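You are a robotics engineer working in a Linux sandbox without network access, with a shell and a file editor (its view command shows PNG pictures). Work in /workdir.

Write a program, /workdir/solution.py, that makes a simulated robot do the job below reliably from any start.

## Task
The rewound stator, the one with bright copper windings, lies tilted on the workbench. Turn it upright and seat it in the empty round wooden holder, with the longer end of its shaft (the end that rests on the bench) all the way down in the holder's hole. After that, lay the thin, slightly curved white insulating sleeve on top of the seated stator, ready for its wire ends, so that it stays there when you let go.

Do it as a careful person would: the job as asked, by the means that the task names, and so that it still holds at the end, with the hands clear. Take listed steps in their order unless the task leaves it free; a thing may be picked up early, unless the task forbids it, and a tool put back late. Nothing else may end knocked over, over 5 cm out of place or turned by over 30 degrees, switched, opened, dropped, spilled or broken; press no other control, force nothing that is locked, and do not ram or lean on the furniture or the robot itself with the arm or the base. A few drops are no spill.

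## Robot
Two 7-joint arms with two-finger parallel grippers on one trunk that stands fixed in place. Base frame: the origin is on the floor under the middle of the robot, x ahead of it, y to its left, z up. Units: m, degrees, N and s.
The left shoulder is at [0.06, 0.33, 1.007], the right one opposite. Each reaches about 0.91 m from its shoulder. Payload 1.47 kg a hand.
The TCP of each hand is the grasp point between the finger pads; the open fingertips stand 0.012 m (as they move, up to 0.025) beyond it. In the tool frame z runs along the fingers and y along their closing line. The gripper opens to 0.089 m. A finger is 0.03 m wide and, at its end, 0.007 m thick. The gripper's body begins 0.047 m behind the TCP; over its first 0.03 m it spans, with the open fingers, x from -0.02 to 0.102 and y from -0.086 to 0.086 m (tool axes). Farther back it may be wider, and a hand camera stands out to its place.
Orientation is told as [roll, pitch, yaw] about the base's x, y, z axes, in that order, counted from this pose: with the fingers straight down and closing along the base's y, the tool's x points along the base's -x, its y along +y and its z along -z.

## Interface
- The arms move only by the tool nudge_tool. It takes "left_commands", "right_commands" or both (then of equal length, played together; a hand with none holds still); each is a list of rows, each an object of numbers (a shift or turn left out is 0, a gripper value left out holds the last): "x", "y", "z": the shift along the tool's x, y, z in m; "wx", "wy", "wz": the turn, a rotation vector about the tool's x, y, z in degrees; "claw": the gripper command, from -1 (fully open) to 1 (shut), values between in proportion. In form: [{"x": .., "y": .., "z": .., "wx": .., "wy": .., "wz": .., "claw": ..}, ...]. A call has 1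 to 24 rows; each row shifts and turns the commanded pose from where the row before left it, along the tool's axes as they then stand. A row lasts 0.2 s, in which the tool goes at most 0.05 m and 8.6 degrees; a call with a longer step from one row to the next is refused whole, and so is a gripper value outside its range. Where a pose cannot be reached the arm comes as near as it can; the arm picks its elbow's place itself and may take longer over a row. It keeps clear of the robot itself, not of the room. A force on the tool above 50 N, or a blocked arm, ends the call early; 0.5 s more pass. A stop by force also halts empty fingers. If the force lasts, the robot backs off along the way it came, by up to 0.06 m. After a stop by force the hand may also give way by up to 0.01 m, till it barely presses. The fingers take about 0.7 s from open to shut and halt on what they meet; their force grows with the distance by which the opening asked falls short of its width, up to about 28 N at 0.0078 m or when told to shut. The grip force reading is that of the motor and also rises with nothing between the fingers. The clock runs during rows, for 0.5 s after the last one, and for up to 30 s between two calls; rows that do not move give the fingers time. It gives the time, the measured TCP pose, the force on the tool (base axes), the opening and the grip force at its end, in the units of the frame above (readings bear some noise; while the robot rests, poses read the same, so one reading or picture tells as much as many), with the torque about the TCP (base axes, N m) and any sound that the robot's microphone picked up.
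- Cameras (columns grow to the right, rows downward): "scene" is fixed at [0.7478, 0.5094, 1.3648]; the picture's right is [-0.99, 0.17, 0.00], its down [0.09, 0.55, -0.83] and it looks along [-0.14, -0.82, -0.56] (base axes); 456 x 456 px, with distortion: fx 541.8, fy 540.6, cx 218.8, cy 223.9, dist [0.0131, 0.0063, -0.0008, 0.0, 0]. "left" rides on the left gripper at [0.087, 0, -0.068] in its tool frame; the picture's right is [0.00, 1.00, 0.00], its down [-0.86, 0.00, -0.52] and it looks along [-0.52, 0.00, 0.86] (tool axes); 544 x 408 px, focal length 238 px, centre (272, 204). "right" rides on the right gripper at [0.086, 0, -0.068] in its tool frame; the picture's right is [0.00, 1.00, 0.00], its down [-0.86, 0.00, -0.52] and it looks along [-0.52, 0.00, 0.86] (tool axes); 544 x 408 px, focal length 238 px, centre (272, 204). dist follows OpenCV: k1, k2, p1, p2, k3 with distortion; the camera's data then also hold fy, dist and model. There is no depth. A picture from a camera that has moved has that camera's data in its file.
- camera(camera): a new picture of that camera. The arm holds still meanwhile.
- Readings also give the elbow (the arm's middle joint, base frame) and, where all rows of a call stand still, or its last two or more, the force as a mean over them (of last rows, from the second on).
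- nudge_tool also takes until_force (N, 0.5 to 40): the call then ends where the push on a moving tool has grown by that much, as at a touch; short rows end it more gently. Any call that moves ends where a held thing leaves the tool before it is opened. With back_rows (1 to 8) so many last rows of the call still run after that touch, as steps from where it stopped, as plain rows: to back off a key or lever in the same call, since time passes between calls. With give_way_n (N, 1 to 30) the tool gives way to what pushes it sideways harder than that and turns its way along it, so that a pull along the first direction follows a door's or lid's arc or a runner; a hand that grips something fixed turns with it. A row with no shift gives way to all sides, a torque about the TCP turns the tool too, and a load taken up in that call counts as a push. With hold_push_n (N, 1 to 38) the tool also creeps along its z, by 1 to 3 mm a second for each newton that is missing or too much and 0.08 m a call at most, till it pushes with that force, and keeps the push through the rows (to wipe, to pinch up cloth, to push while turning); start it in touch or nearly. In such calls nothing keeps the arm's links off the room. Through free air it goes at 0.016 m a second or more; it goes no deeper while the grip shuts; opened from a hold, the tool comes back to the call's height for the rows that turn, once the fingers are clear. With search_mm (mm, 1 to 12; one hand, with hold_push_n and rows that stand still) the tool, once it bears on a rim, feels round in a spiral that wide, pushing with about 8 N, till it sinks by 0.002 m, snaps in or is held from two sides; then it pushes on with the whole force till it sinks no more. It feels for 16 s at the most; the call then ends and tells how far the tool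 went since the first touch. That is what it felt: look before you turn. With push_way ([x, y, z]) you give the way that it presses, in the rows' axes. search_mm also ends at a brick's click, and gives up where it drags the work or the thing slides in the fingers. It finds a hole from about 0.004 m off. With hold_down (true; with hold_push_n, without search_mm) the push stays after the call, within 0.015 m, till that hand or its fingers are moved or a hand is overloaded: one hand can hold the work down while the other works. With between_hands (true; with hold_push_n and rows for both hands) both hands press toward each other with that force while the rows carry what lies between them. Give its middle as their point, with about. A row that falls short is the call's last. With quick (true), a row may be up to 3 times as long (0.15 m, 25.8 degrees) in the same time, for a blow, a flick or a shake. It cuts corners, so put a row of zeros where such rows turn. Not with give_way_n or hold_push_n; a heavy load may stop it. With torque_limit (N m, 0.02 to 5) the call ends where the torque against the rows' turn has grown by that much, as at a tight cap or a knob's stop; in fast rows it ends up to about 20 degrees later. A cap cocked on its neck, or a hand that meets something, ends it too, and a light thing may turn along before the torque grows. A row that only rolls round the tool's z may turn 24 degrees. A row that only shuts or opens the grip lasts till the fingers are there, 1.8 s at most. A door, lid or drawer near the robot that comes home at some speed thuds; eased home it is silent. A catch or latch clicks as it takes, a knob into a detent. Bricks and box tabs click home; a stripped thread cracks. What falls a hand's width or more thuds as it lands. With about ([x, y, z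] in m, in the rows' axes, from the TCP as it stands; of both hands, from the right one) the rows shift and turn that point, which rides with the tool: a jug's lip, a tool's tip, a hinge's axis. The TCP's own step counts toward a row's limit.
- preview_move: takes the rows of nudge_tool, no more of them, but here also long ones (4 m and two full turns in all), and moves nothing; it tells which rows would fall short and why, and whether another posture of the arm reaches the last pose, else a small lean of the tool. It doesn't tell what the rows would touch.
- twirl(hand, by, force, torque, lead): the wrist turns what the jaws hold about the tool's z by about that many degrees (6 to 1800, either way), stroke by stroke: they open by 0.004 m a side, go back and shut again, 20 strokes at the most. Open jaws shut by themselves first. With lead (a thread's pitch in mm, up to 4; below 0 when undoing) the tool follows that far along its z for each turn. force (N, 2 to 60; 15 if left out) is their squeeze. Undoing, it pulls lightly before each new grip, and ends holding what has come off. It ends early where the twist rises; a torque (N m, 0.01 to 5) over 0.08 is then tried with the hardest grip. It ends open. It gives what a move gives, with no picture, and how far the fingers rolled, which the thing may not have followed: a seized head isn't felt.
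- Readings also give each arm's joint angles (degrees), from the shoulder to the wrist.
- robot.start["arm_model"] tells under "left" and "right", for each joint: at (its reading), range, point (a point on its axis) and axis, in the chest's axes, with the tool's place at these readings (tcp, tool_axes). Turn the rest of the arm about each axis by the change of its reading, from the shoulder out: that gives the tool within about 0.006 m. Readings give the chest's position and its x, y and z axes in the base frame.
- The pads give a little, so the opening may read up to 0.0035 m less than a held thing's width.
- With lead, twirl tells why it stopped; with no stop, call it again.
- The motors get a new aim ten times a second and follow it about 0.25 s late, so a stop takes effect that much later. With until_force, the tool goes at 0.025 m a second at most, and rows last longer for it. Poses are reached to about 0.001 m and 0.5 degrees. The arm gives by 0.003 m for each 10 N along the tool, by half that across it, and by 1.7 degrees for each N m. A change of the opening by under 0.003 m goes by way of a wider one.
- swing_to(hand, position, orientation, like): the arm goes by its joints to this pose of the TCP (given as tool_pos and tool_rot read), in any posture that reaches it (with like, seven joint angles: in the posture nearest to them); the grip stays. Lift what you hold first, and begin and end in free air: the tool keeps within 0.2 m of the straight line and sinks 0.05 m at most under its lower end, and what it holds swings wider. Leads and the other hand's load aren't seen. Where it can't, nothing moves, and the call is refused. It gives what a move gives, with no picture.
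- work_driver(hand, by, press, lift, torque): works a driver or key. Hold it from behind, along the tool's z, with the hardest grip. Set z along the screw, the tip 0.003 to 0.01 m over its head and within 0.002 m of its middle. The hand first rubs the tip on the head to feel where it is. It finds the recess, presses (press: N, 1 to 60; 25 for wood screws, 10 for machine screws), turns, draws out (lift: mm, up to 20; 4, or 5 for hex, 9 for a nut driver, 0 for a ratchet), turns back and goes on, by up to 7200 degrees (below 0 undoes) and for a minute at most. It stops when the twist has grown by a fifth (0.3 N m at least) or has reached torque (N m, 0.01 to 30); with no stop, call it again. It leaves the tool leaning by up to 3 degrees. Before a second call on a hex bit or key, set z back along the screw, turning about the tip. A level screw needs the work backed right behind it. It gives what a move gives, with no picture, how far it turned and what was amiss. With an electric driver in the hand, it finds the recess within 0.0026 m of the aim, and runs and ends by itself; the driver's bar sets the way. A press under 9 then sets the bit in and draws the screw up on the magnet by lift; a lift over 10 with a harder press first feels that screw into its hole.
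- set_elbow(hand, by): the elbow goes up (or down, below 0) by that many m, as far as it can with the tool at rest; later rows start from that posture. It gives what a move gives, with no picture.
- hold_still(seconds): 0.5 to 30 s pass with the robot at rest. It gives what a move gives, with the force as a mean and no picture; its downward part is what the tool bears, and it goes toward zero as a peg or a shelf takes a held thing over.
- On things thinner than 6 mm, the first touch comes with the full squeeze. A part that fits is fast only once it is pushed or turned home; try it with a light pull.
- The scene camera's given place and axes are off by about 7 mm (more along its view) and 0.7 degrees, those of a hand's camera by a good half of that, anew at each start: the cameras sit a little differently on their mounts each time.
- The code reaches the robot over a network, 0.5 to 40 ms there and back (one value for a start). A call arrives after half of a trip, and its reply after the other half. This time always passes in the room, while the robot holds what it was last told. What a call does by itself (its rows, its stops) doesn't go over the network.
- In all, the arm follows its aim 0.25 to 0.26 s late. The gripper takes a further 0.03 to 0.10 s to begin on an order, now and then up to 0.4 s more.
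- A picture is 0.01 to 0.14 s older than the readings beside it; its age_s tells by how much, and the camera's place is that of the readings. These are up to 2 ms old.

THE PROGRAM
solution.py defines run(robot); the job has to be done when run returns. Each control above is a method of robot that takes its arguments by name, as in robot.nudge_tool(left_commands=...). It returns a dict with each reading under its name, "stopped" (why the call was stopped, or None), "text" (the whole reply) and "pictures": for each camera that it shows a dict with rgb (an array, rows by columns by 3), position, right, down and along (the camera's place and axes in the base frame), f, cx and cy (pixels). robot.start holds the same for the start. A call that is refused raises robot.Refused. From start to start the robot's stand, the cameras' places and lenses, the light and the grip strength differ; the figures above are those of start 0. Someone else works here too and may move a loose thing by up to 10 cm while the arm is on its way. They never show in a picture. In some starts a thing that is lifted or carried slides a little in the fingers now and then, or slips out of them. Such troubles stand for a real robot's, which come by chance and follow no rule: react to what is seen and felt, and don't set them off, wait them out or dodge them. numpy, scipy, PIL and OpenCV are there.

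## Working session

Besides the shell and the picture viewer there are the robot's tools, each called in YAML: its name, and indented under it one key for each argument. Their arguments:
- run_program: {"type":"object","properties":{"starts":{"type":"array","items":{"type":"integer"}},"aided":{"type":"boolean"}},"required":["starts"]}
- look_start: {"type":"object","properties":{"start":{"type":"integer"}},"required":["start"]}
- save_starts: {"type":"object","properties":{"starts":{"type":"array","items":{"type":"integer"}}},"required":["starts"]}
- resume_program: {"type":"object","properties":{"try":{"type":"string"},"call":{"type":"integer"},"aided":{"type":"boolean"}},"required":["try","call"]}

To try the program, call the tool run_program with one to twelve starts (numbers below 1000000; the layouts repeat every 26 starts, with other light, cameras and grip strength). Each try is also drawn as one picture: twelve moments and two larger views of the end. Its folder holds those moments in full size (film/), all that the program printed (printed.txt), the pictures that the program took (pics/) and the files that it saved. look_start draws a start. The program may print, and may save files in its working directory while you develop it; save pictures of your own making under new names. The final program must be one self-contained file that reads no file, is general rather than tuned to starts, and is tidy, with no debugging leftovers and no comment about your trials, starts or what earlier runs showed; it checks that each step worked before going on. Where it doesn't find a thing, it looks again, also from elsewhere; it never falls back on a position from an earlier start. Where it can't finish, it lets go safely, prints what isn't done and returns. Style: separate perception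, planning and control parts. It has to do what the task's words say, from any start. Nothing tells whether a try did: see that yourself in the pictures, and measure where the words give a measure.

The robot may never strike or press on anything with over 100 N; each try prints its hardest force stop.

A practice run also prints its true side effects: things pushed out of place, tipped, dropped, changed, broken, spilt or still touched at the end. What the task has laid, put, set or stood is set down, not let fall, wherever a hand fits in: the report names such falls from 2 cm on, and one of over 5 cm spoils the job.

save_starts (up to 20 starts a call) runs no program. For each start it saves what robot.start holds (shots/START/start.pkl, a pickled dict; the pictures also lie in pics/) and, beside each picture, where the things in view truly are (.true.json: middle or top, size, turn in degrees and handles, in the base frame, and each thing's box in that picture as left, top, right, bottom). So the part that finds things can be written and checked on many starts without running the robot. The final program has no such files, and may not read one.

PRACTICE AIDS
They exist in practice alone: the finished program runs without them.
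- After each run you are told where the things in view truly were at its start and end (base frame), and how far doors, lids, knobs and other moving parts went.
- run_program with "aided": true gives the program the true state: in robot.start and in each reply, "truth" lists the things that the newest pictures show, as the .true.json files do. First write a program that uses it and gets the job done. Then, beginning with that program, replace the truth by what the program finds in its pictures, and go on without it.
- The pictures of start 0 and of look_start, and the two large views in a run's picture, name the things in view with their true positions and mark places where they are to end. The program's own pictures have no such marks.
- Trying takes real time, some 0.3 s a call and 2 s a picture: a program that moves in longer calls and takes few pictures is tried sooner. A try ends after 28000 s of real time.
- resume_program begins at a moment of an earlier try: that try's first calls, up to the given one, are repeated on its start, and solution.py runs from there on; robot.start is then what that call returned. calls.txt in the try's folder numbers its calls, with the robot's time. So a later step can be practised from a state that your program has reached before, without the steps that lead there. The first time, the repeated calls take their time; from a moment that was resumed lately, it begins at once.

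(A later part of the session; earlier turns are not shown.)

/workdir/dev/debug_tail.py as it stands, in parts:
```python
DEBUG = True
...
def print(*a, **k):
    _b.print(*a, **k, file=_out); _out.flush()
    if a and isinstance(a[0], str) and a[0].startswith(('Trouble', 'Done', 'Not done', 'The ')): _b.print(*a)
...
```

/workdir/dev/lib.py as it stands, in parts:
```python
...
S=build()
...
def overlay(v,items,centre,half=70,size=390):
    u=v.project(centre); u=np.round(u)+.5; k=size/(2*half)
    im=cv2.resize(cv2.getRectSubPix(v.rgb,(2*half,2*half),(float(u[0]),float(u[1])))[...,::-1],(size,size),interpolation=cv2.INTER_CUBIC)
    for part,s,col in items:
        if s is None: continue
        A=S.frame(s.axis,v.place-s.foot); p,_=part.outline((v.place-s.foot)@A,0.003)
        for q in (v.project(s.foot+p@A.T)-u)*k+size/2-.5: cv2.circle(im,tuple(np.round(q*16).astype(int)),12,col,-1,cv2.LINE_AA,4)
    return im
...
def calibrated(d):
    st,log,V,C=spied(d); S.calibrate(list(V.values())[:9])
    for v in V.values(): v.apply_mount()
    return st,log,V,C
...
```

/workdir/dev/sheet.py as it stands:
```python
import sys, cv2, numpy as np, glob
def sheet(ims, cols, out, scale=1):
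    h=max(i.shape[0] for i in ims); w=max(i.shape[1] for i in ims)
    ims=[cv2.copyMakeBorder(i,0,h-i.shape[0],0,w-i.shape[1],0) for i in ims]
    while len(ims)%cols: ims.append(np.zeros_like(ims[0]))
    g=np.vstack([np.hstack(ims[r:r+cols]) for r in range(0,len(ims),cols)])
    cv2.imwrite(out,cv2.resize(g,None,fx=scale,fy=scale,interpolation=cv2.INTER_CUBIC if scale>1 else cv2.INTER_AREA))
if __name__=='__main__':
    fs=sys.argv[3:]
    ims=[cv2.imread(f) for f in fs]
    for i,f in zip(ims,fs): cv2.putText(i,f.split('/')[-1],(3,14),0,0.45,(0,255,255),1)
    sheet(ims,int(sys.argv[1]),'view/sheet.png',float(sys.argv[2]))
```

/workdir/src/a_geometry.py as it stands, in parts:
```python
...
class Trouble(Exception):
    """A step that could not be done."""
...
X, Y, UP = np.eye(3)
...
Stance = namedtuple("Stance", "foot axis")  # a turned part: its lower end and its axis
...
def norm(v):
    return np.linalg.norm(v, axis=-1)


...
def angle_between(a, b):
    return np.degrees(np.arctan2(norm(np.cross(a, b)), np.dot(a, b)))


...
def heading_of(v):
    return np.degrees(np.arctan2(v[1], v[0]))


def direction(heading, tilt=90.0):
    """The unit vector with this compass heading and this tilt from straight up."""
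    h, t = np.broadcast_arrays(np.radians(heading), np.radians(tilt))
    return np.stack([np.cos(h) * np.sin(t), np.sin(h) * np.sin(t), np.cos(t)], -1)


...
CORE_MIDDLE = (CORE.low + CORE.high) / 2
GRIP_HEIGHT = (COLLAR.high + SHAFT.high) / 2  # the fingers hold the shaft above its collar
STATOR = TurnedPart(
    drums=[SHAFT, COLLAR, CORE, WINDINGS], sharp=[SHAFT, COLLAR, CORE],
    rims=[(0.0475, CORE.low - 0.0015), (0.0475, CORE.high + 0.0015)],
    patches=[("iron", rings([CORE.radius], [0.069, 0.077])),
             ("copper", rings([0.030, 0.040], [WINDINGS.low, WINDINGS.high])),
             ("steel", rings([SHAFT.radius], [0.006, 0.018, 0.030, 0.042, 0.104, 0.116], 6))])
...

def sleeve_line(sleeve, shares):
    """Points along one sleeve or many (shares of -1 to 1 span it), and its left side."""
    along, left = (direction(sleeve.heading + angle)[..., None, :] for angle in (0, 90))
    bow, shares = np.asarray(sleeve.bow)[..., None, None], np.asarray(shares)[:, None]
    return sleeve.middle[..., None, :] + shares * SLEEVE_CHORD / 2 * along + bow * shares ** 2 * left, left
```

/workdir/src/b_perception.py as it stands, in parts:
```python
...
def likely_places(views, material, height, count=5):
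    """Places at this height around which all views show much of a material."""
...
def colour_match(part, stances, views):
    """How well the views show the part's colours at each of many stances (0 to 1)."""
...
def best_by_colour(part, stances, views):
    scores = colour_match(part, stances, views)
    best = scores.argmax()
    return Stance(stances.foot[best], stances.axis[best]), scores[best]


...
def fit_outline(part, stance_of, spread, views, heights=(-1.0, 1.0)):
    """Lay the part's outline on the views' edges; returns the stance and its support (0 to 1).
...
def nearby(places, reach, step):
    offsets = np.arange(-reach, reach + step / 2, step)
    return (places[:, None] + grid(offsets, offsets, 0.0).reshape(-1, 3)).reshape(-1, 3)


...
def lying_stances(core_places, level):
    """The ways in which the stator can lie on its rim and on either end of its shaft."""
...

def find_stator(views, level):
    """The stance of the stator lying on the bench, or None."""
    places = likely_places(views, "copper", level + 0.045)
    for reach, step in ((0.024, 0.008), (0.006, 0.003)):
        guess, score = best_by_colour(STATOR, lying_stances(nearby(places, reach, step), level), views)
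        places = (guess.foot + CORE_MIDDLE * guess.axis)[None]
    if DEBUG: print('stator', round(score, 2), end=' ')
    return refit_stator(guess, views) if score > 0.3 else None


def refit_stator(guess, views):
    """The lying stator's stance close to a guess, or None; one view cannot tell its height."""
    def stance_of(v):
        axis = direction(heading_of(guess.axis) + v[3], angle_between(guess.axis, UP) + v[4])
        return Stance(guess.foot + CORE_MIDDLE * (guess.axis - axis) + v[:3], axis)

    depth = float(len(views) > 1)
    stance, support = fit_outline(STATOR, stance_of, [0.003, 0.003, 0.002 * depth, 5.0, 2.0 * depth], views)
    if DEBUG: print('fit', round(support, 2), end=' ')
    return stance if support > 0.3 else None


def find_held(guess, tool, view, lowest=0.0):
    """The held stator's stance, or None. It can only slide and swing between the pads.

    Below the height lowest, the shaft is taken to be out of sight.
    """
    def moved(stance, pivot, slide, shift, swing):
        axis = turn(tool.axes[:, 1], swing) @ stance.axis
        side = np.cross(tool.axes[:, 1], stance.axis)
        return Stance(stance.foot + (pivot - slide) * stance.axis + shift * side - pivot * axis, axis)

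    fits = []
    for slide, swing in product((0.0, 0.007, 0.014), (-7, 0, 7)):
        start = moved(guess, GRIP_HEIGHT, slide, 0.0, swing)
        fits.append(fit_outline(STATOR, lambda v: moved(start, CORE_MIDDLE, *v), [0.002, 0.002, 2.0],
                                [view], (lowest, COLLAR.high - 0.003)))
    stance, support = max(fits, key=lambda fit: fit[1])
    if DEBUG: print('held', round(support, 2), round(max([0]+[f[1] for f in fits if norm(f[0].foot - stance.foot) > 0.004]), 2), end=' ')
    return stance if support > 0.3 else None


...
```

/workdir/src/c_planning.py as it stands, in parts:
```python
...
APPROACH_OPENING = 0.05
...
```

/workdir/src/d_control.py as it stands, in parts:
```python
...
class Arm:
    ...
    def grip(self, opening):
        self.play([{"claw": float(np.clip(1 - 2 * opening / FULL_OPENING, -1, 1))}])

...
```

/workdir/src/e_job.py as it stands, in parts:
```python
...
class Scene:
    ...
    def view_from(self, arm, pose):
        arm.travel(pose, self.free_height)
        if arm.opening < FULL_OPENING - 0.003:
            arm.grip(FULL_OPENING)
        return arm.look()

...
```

```bash
cd /workdir; cat src/e_job.py; cat dev/make.sh dev/debug_tail.py dev/lib.py
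```

```text
# ======================================================================================
# The job
# ======================================================================================

ATTEMPTS = 5
USUAL_BENCH = 0.75  # only to aim the first pictures; the true height is measured

# Rounds of wide views, each further round from elsewhere:
# (hand, x and y aimed at, the tool's heading, lean and spin, distance).
SURVEYS = [[("left", 0.72, 0.12, -15, 35, 0, 0.45), ("left", 0.72, 0.02, -25, 45, -50, 0.42),
            ("right", 0.72, -0.25, 5, 31, 0, 0.47), ("right", 0.72, -0.15, 15, 35, 50, 0.42),
            ("right", 0.72, -0.18, 10, 58, 0, 0.42)],
           [("left", 0.72, 0.25, 0, 40, 0, 0.45), ("right", 0.72, -0.42, -15, 40, 0, 0.45),
            ("right", 0.85, -0.15, 20, 45, 0, 0.45), ("right", 0.70, -0.05, 30, 40, -40, 0.42)]]
PARKING = {"left": Pose(np.array([0.52, 0.36, 1.10]), leaning(0, 35)),
           "right": Pose(np.array([0.52, -0.36, 1.10]), leaning(0, 35))}

# Where to try next, across and along the closing line, when the tip lands on the hole's rim.
PECKS = 0.001 * np.array([(0, 0), (0, 1.2), (0, -1.2), (0, 0), (1.3, 0), (-1.3, 0), (0, 2.4), (0, -2.4),
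                          (1.5, 1.5), (-1.5, -1.5), (1.5, -1.5), (-1.5, 1.5), (0, 3.6), (0, -3.6)])


class Scene:
    """Takes pictures from where they are needed and keeps the cameras calibrated."""

    def __init__(self, arms):
        self.arms, self.level = arms, USUAL_BENCH
        self.album = self.wide = self.survey(SURVEYS[0])
        self.level = bench_level(calibrate(self.album))

    @property
    def free_height(self):
        """A height at which the TCP passes over everything on the bench."""
        return self.level + 0.19

    def view_from(self, arm, pose):
        arm.travel(pose, self.free_height)
        if arm.opening < FULL_OPENING - 0.003:
            arm.grip(FULL_OPENING)
        return arm.look()

    def views_from(self, shots):
        """The views of those (arm, pose) shots that can be taken."""
        views = []
        for arm, pose in shots:
            try:
                views.append(self.view_from(arm, pose))
            except Trouble:
                continue
        if not views:
            raise Trouble("no place to look from can be reached")
        return views

    def park(self, hand):
        if not self.arms[hand].is_at(PARKING[hand], 0.02):
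            self.arms[hand].travel(PARKING[hand], self.free_height)

    def survey(self, shots):
        views = []
        for hand, other in (("left", "right"), ("right", "left")):
            self.park(other)
            views += self.views_from((self.arms[hand], viewpoint(np.array([x, y, self.level]), leaning(*way), distance))
                                     for who, x, y, *way, distance in shots if who == hand)
        return views

    def close_views(self, target):
        """A slanting view of a place and one from above it."""
        self.park("left")
        arm = self.arms["right"]
        heading = arm.model.outward(target)
        views = self.views_from([(arm, viewpoint(target, leaning(heading, 60), 0.27)),
                                 (arm, viewpoint(target, leaning(heading, 33), 0.22))])
        if len(self.album) < 10:
            self.album = self.album + views
            calibrate(self.album)
        return views

    def locate(self, name, find, place_of, hint=None):
        """Find a thing in close views: by a hint, by the last wide views, or by new ones."""
        def rough_finds():
            yield hint
            yield find(self.wide)
            for shots in SURVEYS:
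                self.wide = self.survey(shots)
                yield find(self.wide)

        for rough in rough_finds():
            for _ in range(2):
                found = rough and find(self.close_views(place_of(rough)))
                if found and norm(place_of(found) - place_of(rough)) < 0.04:
                    return found
                rough = found
        raise Trouble(f"the {name} is nowhere to be seen")


class Watch:
    """The left hand's camera, standing beside the holder while the stator is put in."""

    def __init__(self, scene, holder, heading):
        self.arm, self.holder = scene.arms["left"], holder
        view = scene.view_from(self.arm, plan_lookout(self.arm.model, holder.foot + BOSS.high * UP, heading))
        seen = refit_holder(holder, [view])
        if not seen or norm(seen.foot - holder.foot) > 0.005:
            raise Trouble("the holder is not where it was")
        self.offset = holder.foot - seen.foot  # what is left between the two cameras' calibrations

    def look(self):
        """A new view; the holder's place is renewed if it has moved."""
        view = self.arm.look()
        view.place = view.place + self.offset
        holder = refit_holder(self.holder, [view]) or find_holder([view], self.holder.foot[2])
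        if holder and norm(holder.foot - self.holder.foot) > 0.0007:
            self.holder = holder
        if DEBUG: note('watch', self.holder.foot, holder and holder.foot - self.holder.foot)
        return view, holder is not None


class StatorStep:
    """One attempt to take the lying stator, stand it up and seat it."""

    def __init__(self, scene, holder, stator):
        self.scene, self.arm, self.stator = scene, scene.arms["right"], stator
        self.heading = self.arm.model.outward(holder.foot) + 8
        self.plan = plan_stator(self.arm.model, stator, holder, self.heading)
        self.watch = Watch(scene, holder, self.heading + 90)
        self.hold = None

    def run(self):
        self.take()
        try:
            self.carry(*self.plan.path[1:])
            self.bring_over_hole()
            self.insert()
        except Trouble:
            self.put_back()
            raise
        finally:
            self.let_go()

    @property
    def stance(self):
        return held_stance(self.arm.pose, self.hold)

    @property
    def holding(self):
        return self.arm.opening > SHAFT.radius

    def height_over(self, level):
        return self.stance.foot[2] - self.watch.holder.foot[2] - level

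    def take(self):
        """Close in on the shaft, look once more in case it was moved, and grip it."""
        for _ in range(3):
            view = self.scene.view_from(self.arm, self.plan.approach)
            seen = find_stator([view], self.scene.level)
            if not seen:
                raise Trouble("the stator is not where it was")
            if norm(seen.foot - self.stator.foot) < 0.006 and angle_between(seen.axis, self.stator.axis) < 5:
                break
            raise Trouble("the stator was moved")
        self.arm.grip(APPROACH_OPENING)
        for extra in (0.0, 0.002, 0.004):
            grasp = Pose(self.plan.grasp.place + extra * self.stator.axis, self.plan.grasp.axes)
            self.arm.reach(grasp, step=0.005, until_force=8)
            self.arm.grip(0.0)
            if abs(self.arm.opening - 2 * SHAFT.radius) < 0.0016:
                self.hold = hold_of(self.arm.pose, self.stator)
                return
            self.arm.grip(APPROACH_OPENING)
        raise Trouble("the fingers did not close on the shaft")

    def carry(self, *path, **options):
        """Move the held stator through (stance, tool axes) steps; returns whether it met something."""
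        stopped = self.arm.move(*(tool_for(self.hold, *step) for step in path), **{"step": 0.012, **options})
        if not self.holding:
            raise Trouble("the stator slipped out of the fingers")
        if stopped and "until_force" not in options:
            raise Trouble("the stator met something on its way")
        return bool(stopped)

    def upright_at(self, foot):
        return Stance(foot, UP), self.plan.path[-1][1]

    def over_hole(self, height, offset=(0, 0)):
        closing = direction(self.heading + 90)
        aside = offset[0] * np.cross(closing, UP) + offset[1] * closing
        return self.upright_at(self.watch.holder.foot + (BOSS.high + height) * UP + aside)

    def check_hold(self, lowest_seen=0.0):
        """See how the stator sits in the fingers now; returns whether the holder is in view too."""
        self.arm.rest(1)
        if not self.holding:
            raise Trouble("the stator slipped out of the fingers")
        view, holder_seen = self.watch.look()
        stance = find_held(self.stance, self.arm.pose, view, lowest_seen)
        if stance:
            self.hold = hold_of(self.arm.pose, stance)
        if DEBUG: note('hold', self.hold.foot, self.hold.axis, 'tip', self.stance.foot - self.watch.holder.foot, 'axis', self.stance.axis)
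        return stance is not None and holder_seen

    def bring_over_hole(self):
        self.check_hold()
        over = self.over_hole(0.018)
        self.carry(self.upright_at(np.r_[self.stance.foot[:2], over[0].foot[2]]), over)

    def aim(self, offset):
        """Bring the tip to just above the hole, upright, correcting by what the watch sees."""
        for _ in range(7):
            if not self.check_hold():
                raise Trouble("the stator and the holder cannot be made out from the side")
            hover = self.over_hole(0.006, offset)
            miss = hover[0].foot - self.stance.foot
            if norm(miss[:2]) < 0.0006 and abs(miss[2]) < 0.004 and angle_between(self.stance.axis, UP) < 1.5:
                return
            if norm(miss[:2]) > 0.008 or miss[2] > 0.004:
                high = self.over_hole(0.014, offset)
                self.carry(self.upright_at(np.r_[self.stance.foot[:2], high[0].foot[2]]), high)
            self.carry(hover, step=0.008)

    def lower(self, depth, step, force):
        """Lower the stator straight down until it meets something; returns whether it did."""
        stopped = self.arm.move(raised(self.arm.pose, -depth), step=step, until_force=force)
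        if not self.holding:
            raise Trouble("the stator slipped out of the fingers")
        return bool(stopped)

    def insert(self):
        """Feel the tip into the hole and lower it till it stands on the bottom."""
        for offset in PECKS:
            self.aim(offset)
            if not self.lower(self.height_over(BOSS.high) + 0.008, 0.0015, 4):
                break
            if DEBUG: note('peck failed', offset, self.height_over(BOSS.high))
            self.arm.move(raised(self.arm.pose, 0.006), step=0.004)
        else:
            raise Trouble("the shaft does not find the hole")
        for force in (6, 12, 18):
            touched = self.lower(self.height_over(HOLE.low) + 0.008, 0.003, force)
            if touched and self.height_over(HOLE.low) > 0.004:
                self.check_hold(BOSS.high)
            if DEBUG: note('bottom', touched, self.height_over(HOLE.low))
            if touched and self.height_over(HOLE.low) < 0.005:
                return
        raise Trouble("the shaft sticks in the hole")

    def put_back(self):
        """Lay a stator that is still held back on the bench, the way it came."""
        if not self.holding:
            return
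        stand = self.plan.path[-1][0].foot
        if norm((self.stance.foot - stand)[:2]) > 0.02:
            height = self.over_hole(0.018)[0].foot[2]
            self.carry(*(self.upright_at(np.r_[foot[:2], height]) for foot in (self.stance.foot, stand)))
        done = np.argmin([angle_between(stance.axis, self.stance.axis) for stance, _ in self.plan.path])
        self.carry(*self.plan.path[done::-1], until_force=15)

    def let_go(self):
        self.arm.grip(APPROACH_OPENING)
        self.arm.move(raised(self.arm.pose, 0.045), step=0.015)


class Job:
    """The two steps of the job, each tried again until its result is seen."""

    def __init__(self, robot):
        self.arms = {hand: Arm(robot, hand) for hand in ("left", "right")}
        self.scene = self.holder = self.stator = self.sleeve = None
        self.seated = self.top_view = None

    def find_holder(self, views):
        return find_holder(views, self.scene.level)

    def find_stator(self, views):
        return find_stator(views, self.scene.level)

    def find_sleeve(self, views):
        """The sleeve on the bench or, failing that, on something low."""
        heights = self.scene.level + SLEEVE_RADIUS + np.array([0.0, BASE.high, 0.025])
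        return next(filter(None, (find_sleeve(views, height) for height in heights)), None)

    def check_seated(self):
        """Look at the holder's place: does the stator stand all the way down in it?"""
        seat = seat_of(self.holder)
        views = self.scene.close_views(seat.foot + WINDINGS.high * UP)
        found = find_seated(views, self.scene.level)
        if DEBUG: note('seated', found and found.foot - seat.foot)
        self.seated = found if found and abs(found.foot[2] - seat.foot[2]) < 0.005 else None
        self.top_view = views[-1]
        return self.seated is not None

    def seat_stator(self):
        self.scene = self.scene or Scene(self.arms)
        if self.holder and self.check_seated():
            return
        self.holder = self.scene.locate("empty holder", self.find_holder, lambda h: h.foot + BOSS.high * UP, self.holder)
        self.scene.level = self.holder.foot[2]
        self.stator = self.scene.locate("stator", self.find_stator, lambda s: s.foot + CORE_MIDDLE * s.axis, self.stator)
        if DEBUG: note('holder', self.holder.foot, 'stator', self.stator.foot + 0.061 * self.stator.axis, heading_of(self.stator.axis), angle_between(self.stator.axis, UP))
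        step = StatorStep(self.scene, self.holder, self.stator)
        try:
            step.run()
        finally:
            self.holder = step.watch.holder
        if not self.check_seated():
            raise Trouble("the stator is not seen all the way down in the holder")

    def check_sleeve(self):
        """Whether the last look from above shows the sleeve lying on the stator."""
        top = self.seated.foot + (WINDINGS.high + SLEEVE_RADIUS) * UP
        sleeve = find_sleeve([self.top_view], top[2], top, CORE.radius)
        if DEBUG: note('sleeve on top', sleeve and sleeve.middle - top)
        return sleeve is not None and norm(sleeve.middle - top) < WINDINGS.radius

    def pick_sleeve(self):
        """Pinch the sleeve's middle; returns the pose in which it was taken."""
        arm = self.arms["right"]
        for _ in range(3):
            pick = plan_pick(arm.model, self.sleeve, self.seated, self.holder)
            seen = find_sleeve([self.scene.view_from(arm, raised(pick, 0.05))], self.sleeve.middle[2], self.sleeve.middle)
            if not seen:
                raise Trouble("the sleeve is not where it was")
            if DEBUG: note('sleeve', self.sleeve.middle, 'seen', seen.middle - self.sleeve.middle)
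            if norm((seen.middle - self.sleeve.middle) * direction(seen.heading + 90)) < 0.003 and norm(seen.middle - self.sleeve.middle) < 0.008:
                break
            self.sleeve = seen
        arm.grip(PINCH_OPENING)
        arm.reach(raised(pick, 0.008), step=0.015)
        arm.move(raised(pick, -0.006), step=0.0015, until_force=3)
        arm.grip(0.0)
        if DEBUG: note('pinch', arm.pose.place - pick.place, arm.opening)
        self.check_pinch()
        return pick

    def check_pinch(self):
        if not 0.5 * SLEEVE_RADIUS < self.arms["right"].opening < 3 * SLEEVE_RADIUS:
            raise Trouble("the sleeve is not between the fingers")

    def lay_sleeve(self):
        arm = self.arms["right"]
        if self.sleeve and self.check_seated() and self.check_sleeve():
            return
        if not self.seated:
            raise Trouble("the stator is no longer seated")
        wires = wire_evidence(self.top_view, self.seated)
        self.sleeve = self.scene.locate("sleeve", self.find_sleeve, lambda s: s.middle, self.sleeve)
        try:
            pick = self.pick_sleeve()
            place = plan_laying(arm.model, self.sleeve, pick, self.seated, wires)
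            if DEBUG: note('lay at', place.place - self.seated.foot, heading_of(place.place - self.seated.foot), 'lean', angle_between(place.axes[:, 2], -UP), (wires[::20] * 1000).round())
            arm.move(raised(arm.pose, 0.01), step=0.005)
            arm.travel(raised(place, 0.045), place.place[2] + 0.045)
            self.check_pinch()
            arm.reach(raised(place, 0.008), step=0.012)
            arm.move(raised(place, -0.006), step=0.0012, until_force=2.5)
            if DEBUG: note('laid', arm.pose.place - place.place, arm.opening)
        finally:
            arm.grip(RELEASE_OPENING)
            arm.move(raised(arm.pose, 0.045), step=0.008)
        if not (self.check_seated() and self.check_sleeve()):
            raise Trouble("the sleeve is not seen on top of the stator")

    def clear_hands(self):
        for hand, arm in self.arms.items():
            try:
                arm.travel(PARKING[hand], self.scene.free_height if self.scene else 1.0)
            except Trouble as trouble:
                print(f"The {hand} hand is not parked: {trouble}.")


def succeeds(step):
    """Run a step until it works, a few times at the most."""
    for _ in range(ATTEMPTS):
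        try:
            step()
            return True
        except Trouble as trouble:
            print(f"Trouble: {trouble}.")
    return False


def run(robot):
    job = Job(robot)
    if not succeeds(job.seat_stator):
        print("Not done: the stator is not seated, and the sleeve is not laid on it.")
    elif not succeeds(job.lay_sleeve):
        print("Not done: the sleeve is not lying on the seated stator.")
    else:
        print("Done: the stator is seated and the sleeve lies on top of it.")
    job.clear_hands()
#!/bin/bash
cd /workdir
if [ "$1" = final ]; then cat src/[a-e]_*.py | grep -v 'if DEBUG' > solution.py; else cat src/[a-e]_*.py dev/debug_tail.py $2 > solution.py; fi
python3 -m py_compile solution.py && wc -l solution.py


DEBUG = True
import builtins as _b, pickle as _p
_out = None
def print(*a, **k):
    _b.print(*a, **k, file=_out); _out.flush()
    if a and isinstance(a[0], str) and a[0].startswith(('Trouble', 'Done', 'Not done', 'The ')): _b.print(*a)
def note(*a):
    print(*[(np.round(x * 1000, 1).tolist() if isinstance(x, np.ndarray) and np.abs(x).max() < 2 else round(float(x), 4) if isinstance(x, float) else x) for x in a])
class _Spy:
    def __init__(s, r): s.r = r; s.start = r.start; s.Refused = r.Refused; s.log = []; s.n = 0
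    def __getattr__(s, name):
        def f(**k):
            s.n += 1
            try: r = getattr(s.r, name)(**k)
            except s.r.Refused as e:
                print('#', s.n, name, 'REFUSED', str(e)[:200]); raise
            s.log.append((name, k, r)); h = k.get('hand') or k.get('camera') or ('left' if 'left_commands' in k else 'right')
            if name == 'camera': print('#', s.n, 'camera', h, end=' ')
            else:
                extra = [l[:110] for l in r['text'].split('\n') if 'reach' in l or 'heard' in l or 'clear' in l]
                print('#', s.n, r['time_s'], name[:5], h[0], len(k.get(h + '_commands', [])), [round(1000 * x) for x in r[h + '_tool_pos']], [round(x) for x in r[h + '_joint angles']], 'w', r[h + '_grip_width'], 'Fz', r[h + '_contact_force'][2], (r['stopped'] or '')[:70], *extra)
            return r
        return f
_run = run
def run(robot):
    global _out
    _out = open('out.txt', 'w'); spy = _Spy(robot)
    try: _run(spy)
    finally: _p.dump((robot.start, spy.log), open('log.pkl', 'wb'))
import sys, types, pickle, glob, time, numpy as np, cv2
sys.path.insert(0,'/workdir/dev')
from sheet import sheet
np.set_printoptions(suppress=True, linewidth=220, precision=2)
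def build(debug=True):
    m=types.ModuleType('S'); m.DEBUG=debug
    for f in sorted(glob.glob('/workdir/src/[a-z]_*.py')): exec(compile(open(f).read(),f,'exec'),m.__dict__)
    return m
S=build()
def load(d):
    st,log=pickle.load(open(d+'/log.pkl','rb')); L={}
    for n,r in log: L.setdefault(n,r)
    return st,L,log
def truth(r,name):
    for t in r['truth']:
        if t['name']==name: return t
def tstator(r):
    t=truth(r,'rewound stator'); a=S.direction(t['yaw']-90,t['tilt']); return S.Stance(np.array(t['centre'])-0.061*a,a)
def tholder(r):
    H=np.array(truth(r,'right stator holder hole')['top']); H[2]=0.76; return S.Stance(H,S.UP)
def views(st,L):
    C={h:S.Camera(st['pictures'][h]) for h in ('left','right')}
    return {n:S.View(p,C[h]) for n,r in L.items() for h,p in r['pictures'].items() if h in C}
def overlay(v,items,centre,half=70,size=390):
    u=v.project(centre); u=np.round(u)+.5; k=size/(2*half)
    im=cv2.resize(cv2.getRectSubPix(v.rgb,(2*half,2*half),(float(u[0]),float(u[1])))[...,::-1],(size,size),interpolation=cv2.INTER_CUBIC)
    for part,s,col in items:
        if s is None: continue
        A=S.frame(s.axis,v.place-s.foot); p,_=part.outline((v.place-s.foot)@A,0.003)
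        for q in (v.project(s.foot+p@A.T)-u)*k+size/2-.5: cv2.circle(im,tuple(np.round(q*16).astype(int)),12,col,-1,cv2.LINE_AA,4)
    return im
def cached(d):
    st,L,log=load(d); C={h:S.Camera(st['pictures'][h]) for h in ('left','right')}
    for h,m in pickle.load(open('dev/mounts.pkl','rb'))[d].items(): C[h].mount=m
    return st,L,log,{n:S.View(p,C[h]) for n,r in L.items() for h,p in r['pictures'].items() if h in C},C
def spied(d):
    st,log=pickle.load(open(d+'/log.pkl','rb')); C={h:S.Camera(st['pictures'][h]) for h in ('left','right')}
    V={i+1:S.View(r['pictures'][k['camera']],C[k['camera']]) for i,(n,k,r) in enumerate(log) if n=='camera'}
    return st,log,V,C
def calibrated(d):
    st,log,V,C=spied(d); S.calibrate(list(V.values())[:9])
    for v in V.values(): v.apply_mount()
    return st,log,V,C
def show(V,keys,cols=3,scale=.8):
    ims=[]
    for k in keys:
        im=V[k].rgb[...,::-1].copy(); cv2.putText(im,str(k),(3,18),0,0.7,(0,255,255),2); ims.append(im)
    sheet(ims,cols,'view/sheet.png',scale)
```

```bash
cd /workdir; ls runs; ls runs/014*; cat runs/014*/*/out.txt 2>/dev/null | head -70; cat dev/t1.py
```

```text
003_start0
004_start0
005_start0
006_start0
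007_start0
008_start0
009_start0
010_start1
010_start10
010_start2
010_start3
010_start4
010_start5
010_start6
010_start7
010_start8
010_start9
011_start4
012_start4
013_start11
013_start13
013_start2
013_start3
013_start5
013_start9
014_start3
calls.txt
film
film.png
log.pkl
out.txt
pics
printed.txt
solution.py
from lib import *
ims=[]
for d in sorted(glob.glob('runs/013_*'))+['runs/010_start7','runs/010_start10']:
    st,L,log=load(d); V=views(st,L); t=time.time()
    pts=S.calibrate([V[n] for n in ['s1','s2','s3','h','top','l1','l2'] if n in V]); lev=S.bench_level(pts)
    print(d[5:],round(time.time()-t,1),'lev',round(lev,4),end=' ')
    H=tholder(L['h']); T=tstator(L['top']); sv=[V[n] for n in ['s1','l1'] if n in V]
    h=S.find_holder(sv,lev); s=S.find_stator(sv,lev)
    print(h and (h.foot-H.foot)*1e3, s and ((s.foot+.115*s.axis-T.foot-.115*T.axis)*1e3,round(S.angle_between(s.axis,T.axis),1)),round(time.time()-t,1))
    h=S.find_holder([V['h'],V['s3'],V['s2']],lev); s=S.find_stator([V['top'],V['s3']],lev)
    print('   close',h and (h.foot-H.foot)*1e3, s and ((s.foot+.115*s.axis-T.foot-.115*T.axis)*1e3,round(S.angle_between(s.axis,T.axis),1)))
    if len(ims)<12: ims+=[overlay(V[n],[(S.STATOR,s,(0,255,0))],T.foot+.07*T.axis) for n in ['s3','top']]+[overlay(V[n],[(S.HOLDER,h,(255,0,0))],H.foot+.03*S.UP) for n in ['h','l2']]
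sheet(ims,4,'view/sheet.png')
```

```bash
cd /workdir; head -c 6000 runs/014_start3/out.txt; cat runs/014_start3/printed.txt | head -30
```

```text
# 1 3.6 swing r 0 [520, -360, 1100] [7, -29, -10, 136, -4, 38, -1] w 0.0889 Fz -0.4 
# 2 4.5 nudge r 2 [520, -360, 1100] [7, -29, -10, 136, -4, 38, -1] w 0.0889 Fz -0.3 
# 3 8.2 swing l 0 [661, 136, 1094] [23, 5, -4, 104, -3, 36, 5] w 0.089 Fz -0.2 
# 4 9.1 nudge l 2 [660, 136, 1094] [22, 5, -4, 104, -2, 36, 4] w 0.089 Fz 0.1 
# 5 camera left # 6 11.3 swing l 0 [545, -8, 1016] [30, 0, 2, 128, -38, 9, -8] w 0.089 Fz -0.1 
# 7 13.0 nudge l 2 [544, -10, 1015] [30, 0, 2, 127, -38, 9, -6] w 0.089 Fz -0.1 
# 8 camera left # 9 15.2 swing l 0 [521, 360, 1100] [6, -28, -9, 136, -4, 37, -1] w 0.089 Fz 0.6 
# 10 16.9 nudge l 2 [520, 360, 1100] [6, -29, -9, 136, -4, 37, -1] w 0.089 Fz 0.3 
# 11 18.5 swing r 0 [683, -253, 1118] [12, 6, -5, 97, -1, 46, 3] w 0.0889 Fz 0.2 
# 12 19.4 nudge r 2 [682, -253, 1117] [12, 6, -5, 97, -1, 46, 3] w 0.0889 Fz -0.3 
# 13 camera right # 14 21.6 swing r 0 [600, -79, 1037] [20, 1, 6, 118, -14, 27, -28] w 0.0889 Fz -0.2 
# 15 23.2 nudge r 2 [598, -78, 1036] [21, 1, 6, 119, -15, 26, -27] w 0.0889 Fz -0.1 
# 16 camera right # 17 24.9 swing r 0 [545, -212, 1016] [12, -14, 10, 155, 24, -20, -14] w 0.0889 Fz 0.0 
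# 18 25.9 nudge r 2 [545, -210, 1016] [10, -14, 11, 155, 25, -21, -15] w 0.0889 Fz -0.9 
# 19 camera right holder 0.71 holderfit 0.72 # 20 30.0 swing r 0 [660, -188, 951] [15, 17, -2, 135, -1, -31, 2] w 0.0889 Fz -0.6 
# 21 30.9 nudge r 2 [664, -187, 938] [16, 19, -3, 134, -1, -33, 1] w 0.0889 Fz 1.0 
# 22 camera right # 23 31.9 nudge r 2 [659, -187, 948] [16, 17, -3, 135, 0, -32, 1] w 0.0889 Fz -0.1 
# 24 33.7 swing r 0 [727, -172, 951] [12, 24, 1, 102, 0, 21, 0] w 0.0889 Fz 0.7 
# 25 34.6 nudge r 2 [734, -170, 925] [15, 27, -2, 102, 1, 18, -1] w 0.0889 Fz 0.8 
# 26 camera right holder 0.73 holderfit 0.72 stator 0.49 fit 0.44 # 27 43.4 nudge r 2 [727, -171, 952] [15, 23, -2, 103, 1, 21, 0] w 0.0889 Fz 0.4 
# 28 45.4 swing r 0 [660, -291, 948] [6, 15, -3, 138, 0, -33, 1] w 0.0889 Fz -0.5 
# 29 46.3 nudge r 2 [665, -291, 933] [8, 18, -6, 137, -4, -35, 4] w 0.0889 Fz 0.3 
# 30 camera right # 31 47.3 nudge r 2 [661, -292, 950] [8, 15, -6, 138, -4, -33, 4] w 0.0889 Fz -0.6 
# 32 49.0 swing r 0 [728, -286, 949] [7, 21, -4, 107, 4, 19, -3] w 0.0889 Fz 0.4 
# 33 50.0 nudge r 2 [737, -286, 920] [7, 25, -4, 106, 4, 17, -3] w 0.0889 Fz -0.2 
# 34 camera right stator 0.51 fit 0.46 holder [775.5, -160.3, 759.0] stator [768.3, -283.7, 797.2] 7.7689 53.8863
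# 35 60.9 swing l 0 [662, -34, 949] [-2, 33, 41, 111, 26, -12, 27] w 0.089 Fz 0.2 
# 36 61.9 nudge l 2 [667, -37, 930] [-2, 36, 41, 110, 25, -14, 26] w 0.089 Fz 0.2 
# 37 camera left holderfit 0.68 # 38 63.2 nudge r 3 [728, -286, 949] [8, 21, -4, 107, 3, 20, -2] w 0.0889 Fz 0.2 
# 39 64.6 swing r 0 [778, -281, 949] [5, 38, -3, 72, 3, 52, -6] w 0.0889 Fz -0.5 
# 40 66.0 nudge r 4 [795, -279, 890] [5, 45, -2, 70, 4, 47, -6] w 0.0889 Fz 0.0 
# 41 camera right stator 0.44 fit 0.49 Trouble: the stator was moved.
# 42 69.3 nudge l 2 [663, -33, 948] [-2, 33, 42, 111, 26, -13, 27] w 0.089 Fz -0.6 
# 43 72.0 swing l 0 [520, 359, 1100] [6, -29, -9, 136, -4, 37, -1] w 0.089 Fz -0.3 
# 44 73.7 nudge l 2 [520, 361, 1100] [6, -29, -9, 136, -4, 37, -1] w 0.089 Fz 0.2 
# 45 75.0 nudge r 4 [777, -281, 949] [5, 38, -2, 72, 4, 52, -6] w 0.0889 Fz 0.0 
# 46 77.4 swing r 0 [664, -187, 978] [13, 13, 0, 134, 0, -27, 0] w 0.0889 Fz -0.1 
# 47 78.4 nudge r 2 [664, -187, 979] [13, 13, 0, 134, -1, -27, 0] w 0.0889 Fz 0.0 
# 48 camera right # 49 80.1 swing r 0 [735, -170, 967] [15, 24, -2, 99, 1, 24, -1] w 0.0889 Fz -0.1 
# 50 81.1 nudge r 2 [734, -170, 966] [15, 24, -2, 100, 1, 24, -1] w 0.0889 Fz -0.4 
# 51 camera right seated 0.3 0.3 seated None
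# 52 87.8 swing r 0 [661, -188, 949] [13, 17, 0, 135, 0, -32, 0] w 0.0889 Fz 0.3 
# 53 88.7 nudge r 2 [664, -187, 937] [13, 20, 0, 134, -1, -34, 0] w 0.0889 Fz 0.5 
# 54 camera right # 55 89.7 nudge r 2 [661, -187, 949] [13, 17, 0, 135, -1, -32, 0] w 0.0889 Fz 0.1 
# 56 91.5 swing r 0 [728, -172, 949] [15, 24, -1, 102, 1, 21, -1] w 0.0889 Fz 0.5 
# 57 92.4 nudge r 2 [734, -169, 924] [15, 27, -1, 102, 1, 18, -1] w 0.0889 Fz 0.7 
# 58 camera right holder 0.73 holderfit 0.72 # 59 94.0 nudge r 2 [726, -172, 951] [14, 23, -1, 103, 1, 20, -1] w 0.0889 Fz -0.4 
# 60 95.8 swing r 0 [658, -290, 950] [6, 14, -2, 139, -2, -33, 2] w 0.0889 Fz -0.4 
# 61 96.7 nudge r 2 [664, -290, 932] [10, 19, -6, 137, -2, -36, 3] w 0.0889 Fz -0.2 
# 62 camera right # 63 97.7 nudge r 2 [658, -291, 949] [10, 15, -7, 139, -2, -34, 3] w 0.0889 Fz 0.3 
# 64 99.4 swing r 0 [727, -286, 949] [8, 20, -4, 107, 3, 19, -2] w 0.0889 Fz -0.4 
# 65 100.5 nudge r 3 [737, -285, 921] [7, 25, -3, 106, 4, 16, -3] w 0.0889 Fz 0.8 
# 66 camera right stator 0.51 fit 0.47 holder [775.5, -160.2, 759.9] stator [768.7, -283.5, 799.5] 8.1217 56.4081
# 67 108.3 swing l 0 [663, -34, 951] [-2, 33, 42, 111, 28, -12, 25] w 0.089 Fz 1.1 
# 68 109.2 nudge l 2 [669, -37, 929] [-2, 37, 42, 109, 27, -14, 24] w 0.089 Fz 0.4 
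# 69 camera left holderfit 0.68 # 70 110.5 nudge r 3 [727, -284, 948] [7, 21, -3, 107, 4, 19, -2] w 0.0889 Fz 0.1 
# 71 112.0 swing r 0 [782, -281, 950] [5, 42, -2, 65, 3, 58, -6] w 0.0889 Fz 0.3 
# 72 113.3 nudge r 4 [799, -280, 890] [5, 49, -2, 63, 3, 53, -6] w 0.0889 Fz -0.8 
# 73 camera right stator 0.44 fit 0.52 Trouble: the stator was moved.
# 74 115.9 nudge l 2 [663, -33, 950] [-3, 33, 42, 111, 28, -12, 25] w 0.089 Fz -0.4 
# 75 118.5 swing l 0 [520, 360, 1100] [5, -28, -9, 136, -4, 37, -1] w 0.089 Fz -0.4 
# 76 120.2 nudge l 2 [519, 360, 1100] [5, -29, -9, 136, -4, 37, -1] w 0.089 Fz 1.0 
# 77 121.6 nudge r 4 [781, -281, 952] [5, 42, -2, 65, 3, 58, -6] w 0.0889 Fz 0.1 
# 78 123.9 swing r 0 [664, -187, 979] [12, 13, 1, 134, 0, -27, 0] w 0.0889 Fz 0.7 
# 79 124.9 nudge r 2 [664, -186, 980] [13, 13, 0, 134, 2, -27, -1] w 0.0889 Fz 0.0 
# 80 camera right # 81 126.6 swing r 0 [735, -170, 968] [16, 24, -3, 99, 2, 24, -1] w 0.0889 Fz -0.2 
# 82 127.5 nudge r 2 [734, -171, 967] [16, 24, -2, 100, 3, 24, -2] w 0.0889 Fz 0.5 
# 83 camera right seated 0.32 Trouble: the stator was moved.
Trouble: the stator was moved.
Trouble: the stator was moved.
Trouble: the stator was moved.
Trouble: the stator was moved.
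Not done: the stator is not seated, and the sleeve is not laid on it.
```

View /workdir/start0/pics/000_scene.png

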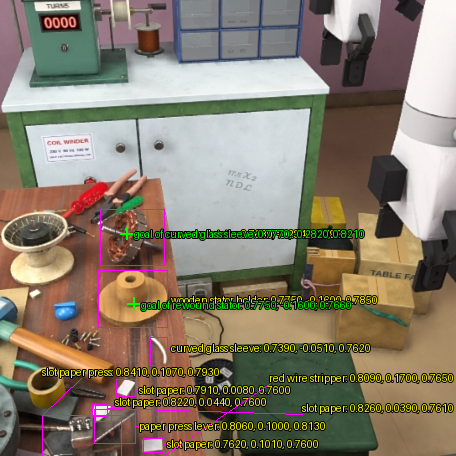

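```bash
cd /workdir; cat > dev/t10.py <<'E'
from lib import *
st,log,V,C=calibrated('runs/014_start3')
T=S.Stance(np.array([.768,-.284,.799])-.061*S.direction(8,56),S.direction(8,56))
def rep(n,s):
    print(n,'grip',(s.foot+.11*s.axis-T.foot-.11*T.axis)*1e3,'core',(s.foot+.073*s.axis-T.foot-.073*T.axis)*1e3,round(S.heading_of(s.axis),1),round(S.angle_between(s.axis,S.UP),1))
print(list(V))
ims=[]
for k in (41,73):
    s=S.find_stator([V[k]],.76); rep(k,s)
    s2=S.refit_stator(T,[V[k]]); rep('refit',s2)
    ims.append(overlay(V[k],[(S.STATOR,s,(0,255,0))],T.foot+.07*T.axis,120,500))
    ims.append(overlay(V[k],[(S.STATOR,T,(255,0,0))],T.foot+.07*T.axis,120,500))
for ks in ([30,34],[62,66],[30,34,41],[30,34,15 if 15 in V else 16],[30,34,16,19],[62,66,73]):
    s=S.find_stator([V[k] for k in ks],.76); rep(ks,s)
for k in (30,34): ims.append(overlay(V[k],[(S.STATOR,T,(255,0,0))],T.foot+.07*T.axis,90,500))
sheet(ims,3,'view/sheet.png')
E
python3 dev/t10.py
```

```text
[5, 8, 13, 16, 19, 22, 26, 30, 34, 37, 41, 48, 51, 54, 58, 62, 66, 69, 73, 80, 83, 86, 90, 94, 98, 101, 105, 112, 115, 118, 122, 126, 130, 133, 137, 144, 147, 150, 154, 158, 162, 165, 169]
stator 0.42 fit 0.5 41 grip [-62.    -7.97 -53.53] core [-6.56 -0.85 -5.77] -173.5 137.0
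fit 0.54 refit grip [-0.9  -0.28  0.  ] core [-0.9  -0.31  0.  ] 8.1 56.0
stator 0.44 fit 0.51 73 grip [-61.87  -7.53 -53.53] core [-6.41 -0.65 -5.77] -174.1 137.0
fit 0.55 refit grip [-0.83 -0.21  0.  ] core [-0.86  0.01  0.  ] 7.6 56.0
stator 0.51 fit 0.46 [30, 34] grip [0.82 0.26 0.86] core [0.72 0.25 1.01] 8.0 56.3
stator 0.5 fit 0.47 [62, 66] grip [0.52 0.36 0.58] core [0.49 0.32 0.64] 8.1 56.1
stator 0.47 fit 0.47 [30, 34, 41] grip [0.54 0.18 1.04] core [0.42 0.17 1.23] 8.0 56.3
stator 0.47 fit 0.45 [30, 34, 16] grip [1.   0.12 0.58] core [1.02 0.2  0.54] 7.8 55.9
stator 0.46 fit 0.45 [30, 34, 16, 19] grip [-0.49 -0.03 -0.72] core [ 0.25  0.11 -1.8 ] 7.9 54.0
stator 0.47 fit 0.47 [62, 66, 73] grip [-0.06  0.29 -1.88] core [-1.03  0.1  -0.35] 8.1 58.8
```

View /workdir/view/sheet.png

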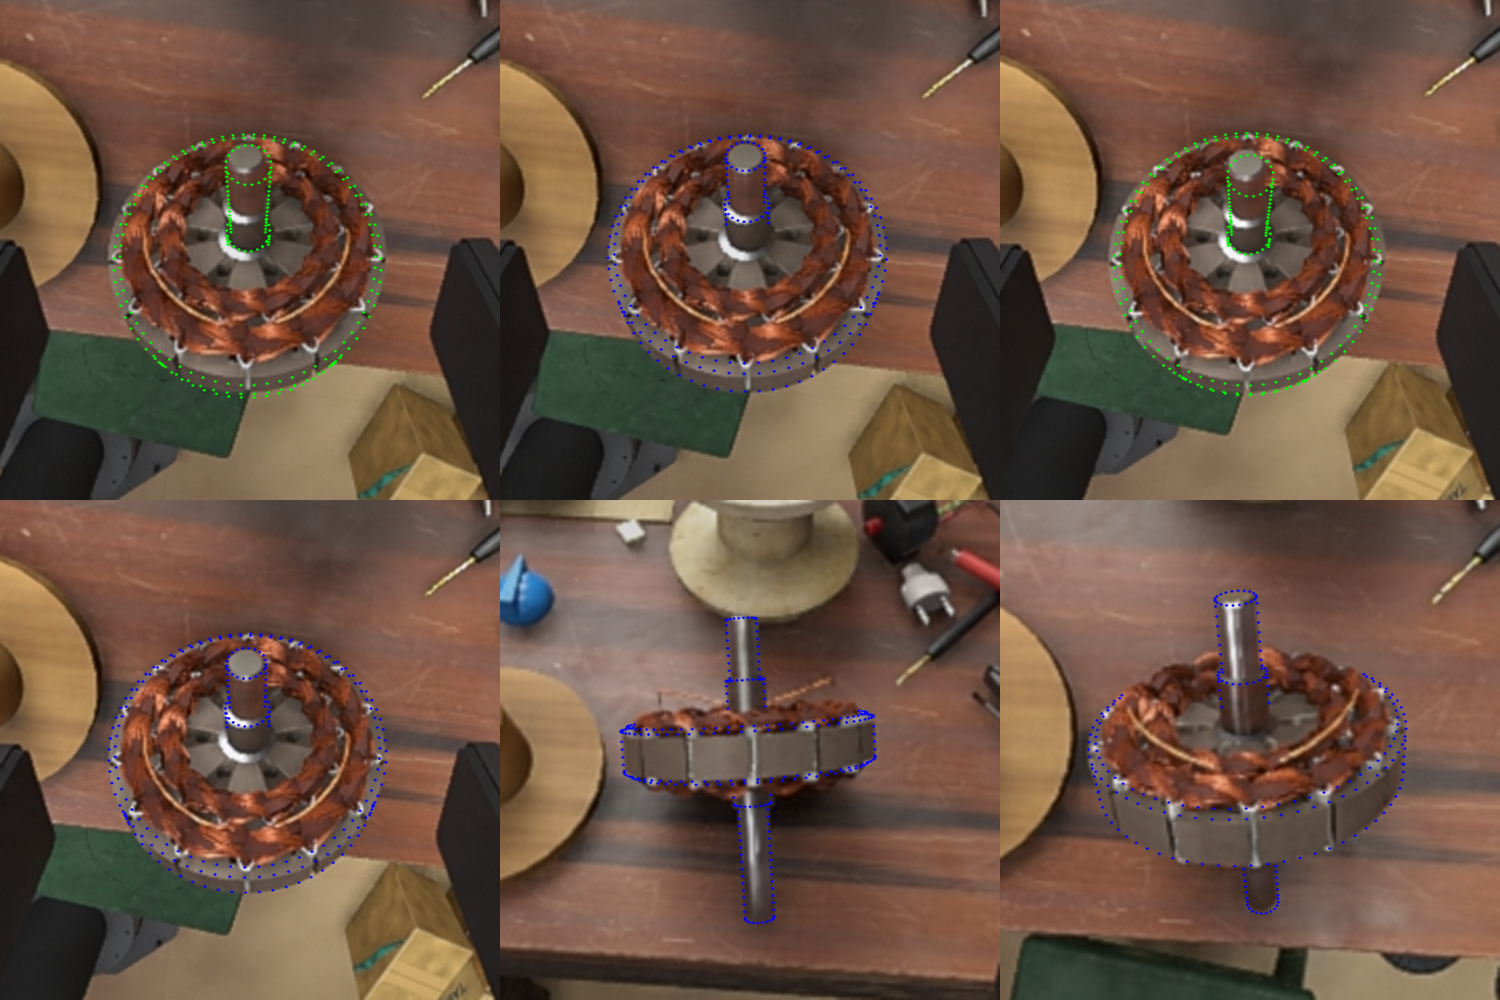

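```bash
cd /workdir; python3 - <<'E'
import re
p='src/b_perception.py'; s=open(p).read()
a=s.index('def find_stator('); b=s.index('def find_held(')
s=s[:a]+'''def find_stator(views, level):
    """The stance of the stator lying on the bench, or propped on something low, or None."""
    places = likely_places(views, "copper", level + 0.045)
    for reach, step in ((0.024, 0.008), (0.006, 0.003)):
        guess, score = best_by_colour(STATOR, lying_stances(nearby(places, reach, step), level), views)
        places = core_of(guess)[None]
    if DEBUG: print('stator', round(score, 2), end=' ')
    if score < 0.25:
        return None
    stance, support = fit_lying(guess, views)
    for prop in (-9, 9):
        propped, better = fit_lying(guess, views, prop)
        if DEBUG: print('fit', round(support, 2), round(better, 2), end=' ')
        if better > support + 0.05:
            stance, support = propped, better
    return stance if support > 0.3 else None


def fit_lying(guess, views, prop=0.0):
    """Fit the lying stator near a guess. Its tilt is free only if it is propped, by about prop."""
    def stance_of(v):
        axis = direction(heading_of(guess.axis) + v[3], angle_between(guess.axis, UP) + prop + v[4])
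        return Stance(core_of(guess) + v[:3] + 0.006 * bool(prop) * UP - CORE_MIDDLE * axis, axis)

    depth = 0.002 * (len(views) > 1)
    return fit_outline(STATOR, stance_of, [0.003, 0.003, depth, 5.0, abs(prop) / 3], views)


def still_lies(stance, view):
    """Whether a view shows the stator where it is thought to lie."""
    seen, support = fit_lying(stance, [view])
    colour = colour_match(STATOR, Stance(seen.foot[None], seen.axis[None]), [view])[0]
    shift = norm(seen.foot - stance.foot + GRIP_HEIGHT * (seen.axis - stance.axis))
    if DEBUG: print('still', round(support, 2), round(colour, 2), round(shift * 1000, 1), end=' ')
    return support > 0.35 and colour > 0.25 and shift < 0.0035


'''+s[b:]
open(p,'w').write(s)
p='src/a_geometry.py'; s=open(p).read()
s=s.replace('''def sleeve_line(''','''def core_of(stator):
    return stator.foot + CORE_MIDDLE * stator.axis


def sleeve_line(''')
open(p,'w').write(s)
p='src/e_job.py'; s=open(p).read()
a=s.index('        for _ in range(3):\n            view = self.scene.view_from(self.arm, self.plan.approach)'); b=s.index('        self.arm.grip(APPROACH_OPENING)\n        for extra')
s=s[:a]+'''        if not still_lies(self.stator, self.scene.view_from(self.arm, self.plan.approach)):
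            raise Trouble("the stator is not where it was")
'''+s[b:]
s=s.replace("lambda s: s.foot + CORE_MIDDLE * s.axis, self.stator)","core_of, self.stator)")
open(p,'w').write(s)
E
dev/make.sh
```

```text
1365 solution.py
```

run_program:
  starts: [3]

```text
start 3: the program ran to its end; ended at 358 s after 289 calls; force stops 0; side effects: none; picture: runs/015_start3/film.png
truly, at the start (base frame, m): rewound stator middle [0.768, -0.284, 0.799], turned 98.0 degrees; right stator holder hole top [0.775, -0.16, 0.766], turned -90.0 degrees; curved glass sleeve middle [0.739, -0.051, 0.762]
truly, at the end (base frame, m): rewound stator middle [0.776, -0.16, 0.827], turned 111.0 degrees; right stator holder hole top [0.775, -0.16, 0.766], turned -90.0 degrees; curved glass sleeve middle [0.739, -0.051, 0.762]; taped mixer shell middle [0.78, 0.251, 0.805], turned -90.0 degrees; green screwdriver middle [0.789, -0.428, 0.768], turned 43.0 degrees; combination pliers middle [0.788, -0.475, 0.768], turned -98.0 degrees
truly, parts that move: paper press lever turns from 0 (shut) to 31 (open) degrees: -0 at the start, -0 to -0 on the way, -0 at the end; red wire stripper handle turns from 10 (shut) to -14 (open) degrees: 0 at the start, 0 to 0 on the way, 0 at the end; grey motor shaft turns from 0 (shut) to 360 (open) degrees: 0.1 at the start, 0.1 to 0.1 on the way, 0.1 at the end; cream motor shaft turns from 0 (shut) to 360 (open) degrees: -0 at the start, -0 to -0 on the way, -0 at the end; fan stand spindle turns from 0 (shut) to 360 (open) degrees: -0 at the start, -0 to -0 on the way, -0 at the end; green long-nose pliers handle turns from 2 (shut) to -22 (open) degrees: -0 at the start, -0 to -0 on the way, -0 at the end; combination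 pliers handle turns from -1 (shut) to 28 (open) degrees: -0 at the start, -0 to -0 on the way, -0 at the end; speed switch stem turns from 0 (shut) to 135 (open) degrees: 0 at the start, 0 to 0 on the way, 0 at the end
Trouble: the stator is not seen all the way down in the holder.
Trouble: the empty holder is nowhere to be seen.
Trouble: the empty holder is nowhere to be seen.
Trouble: the empty holder is nowhere to be seen.
Trouble: the empty holder is nowhere to be seen.
Not done: the stator is not seated, and the sleeve is not laid on it.
```

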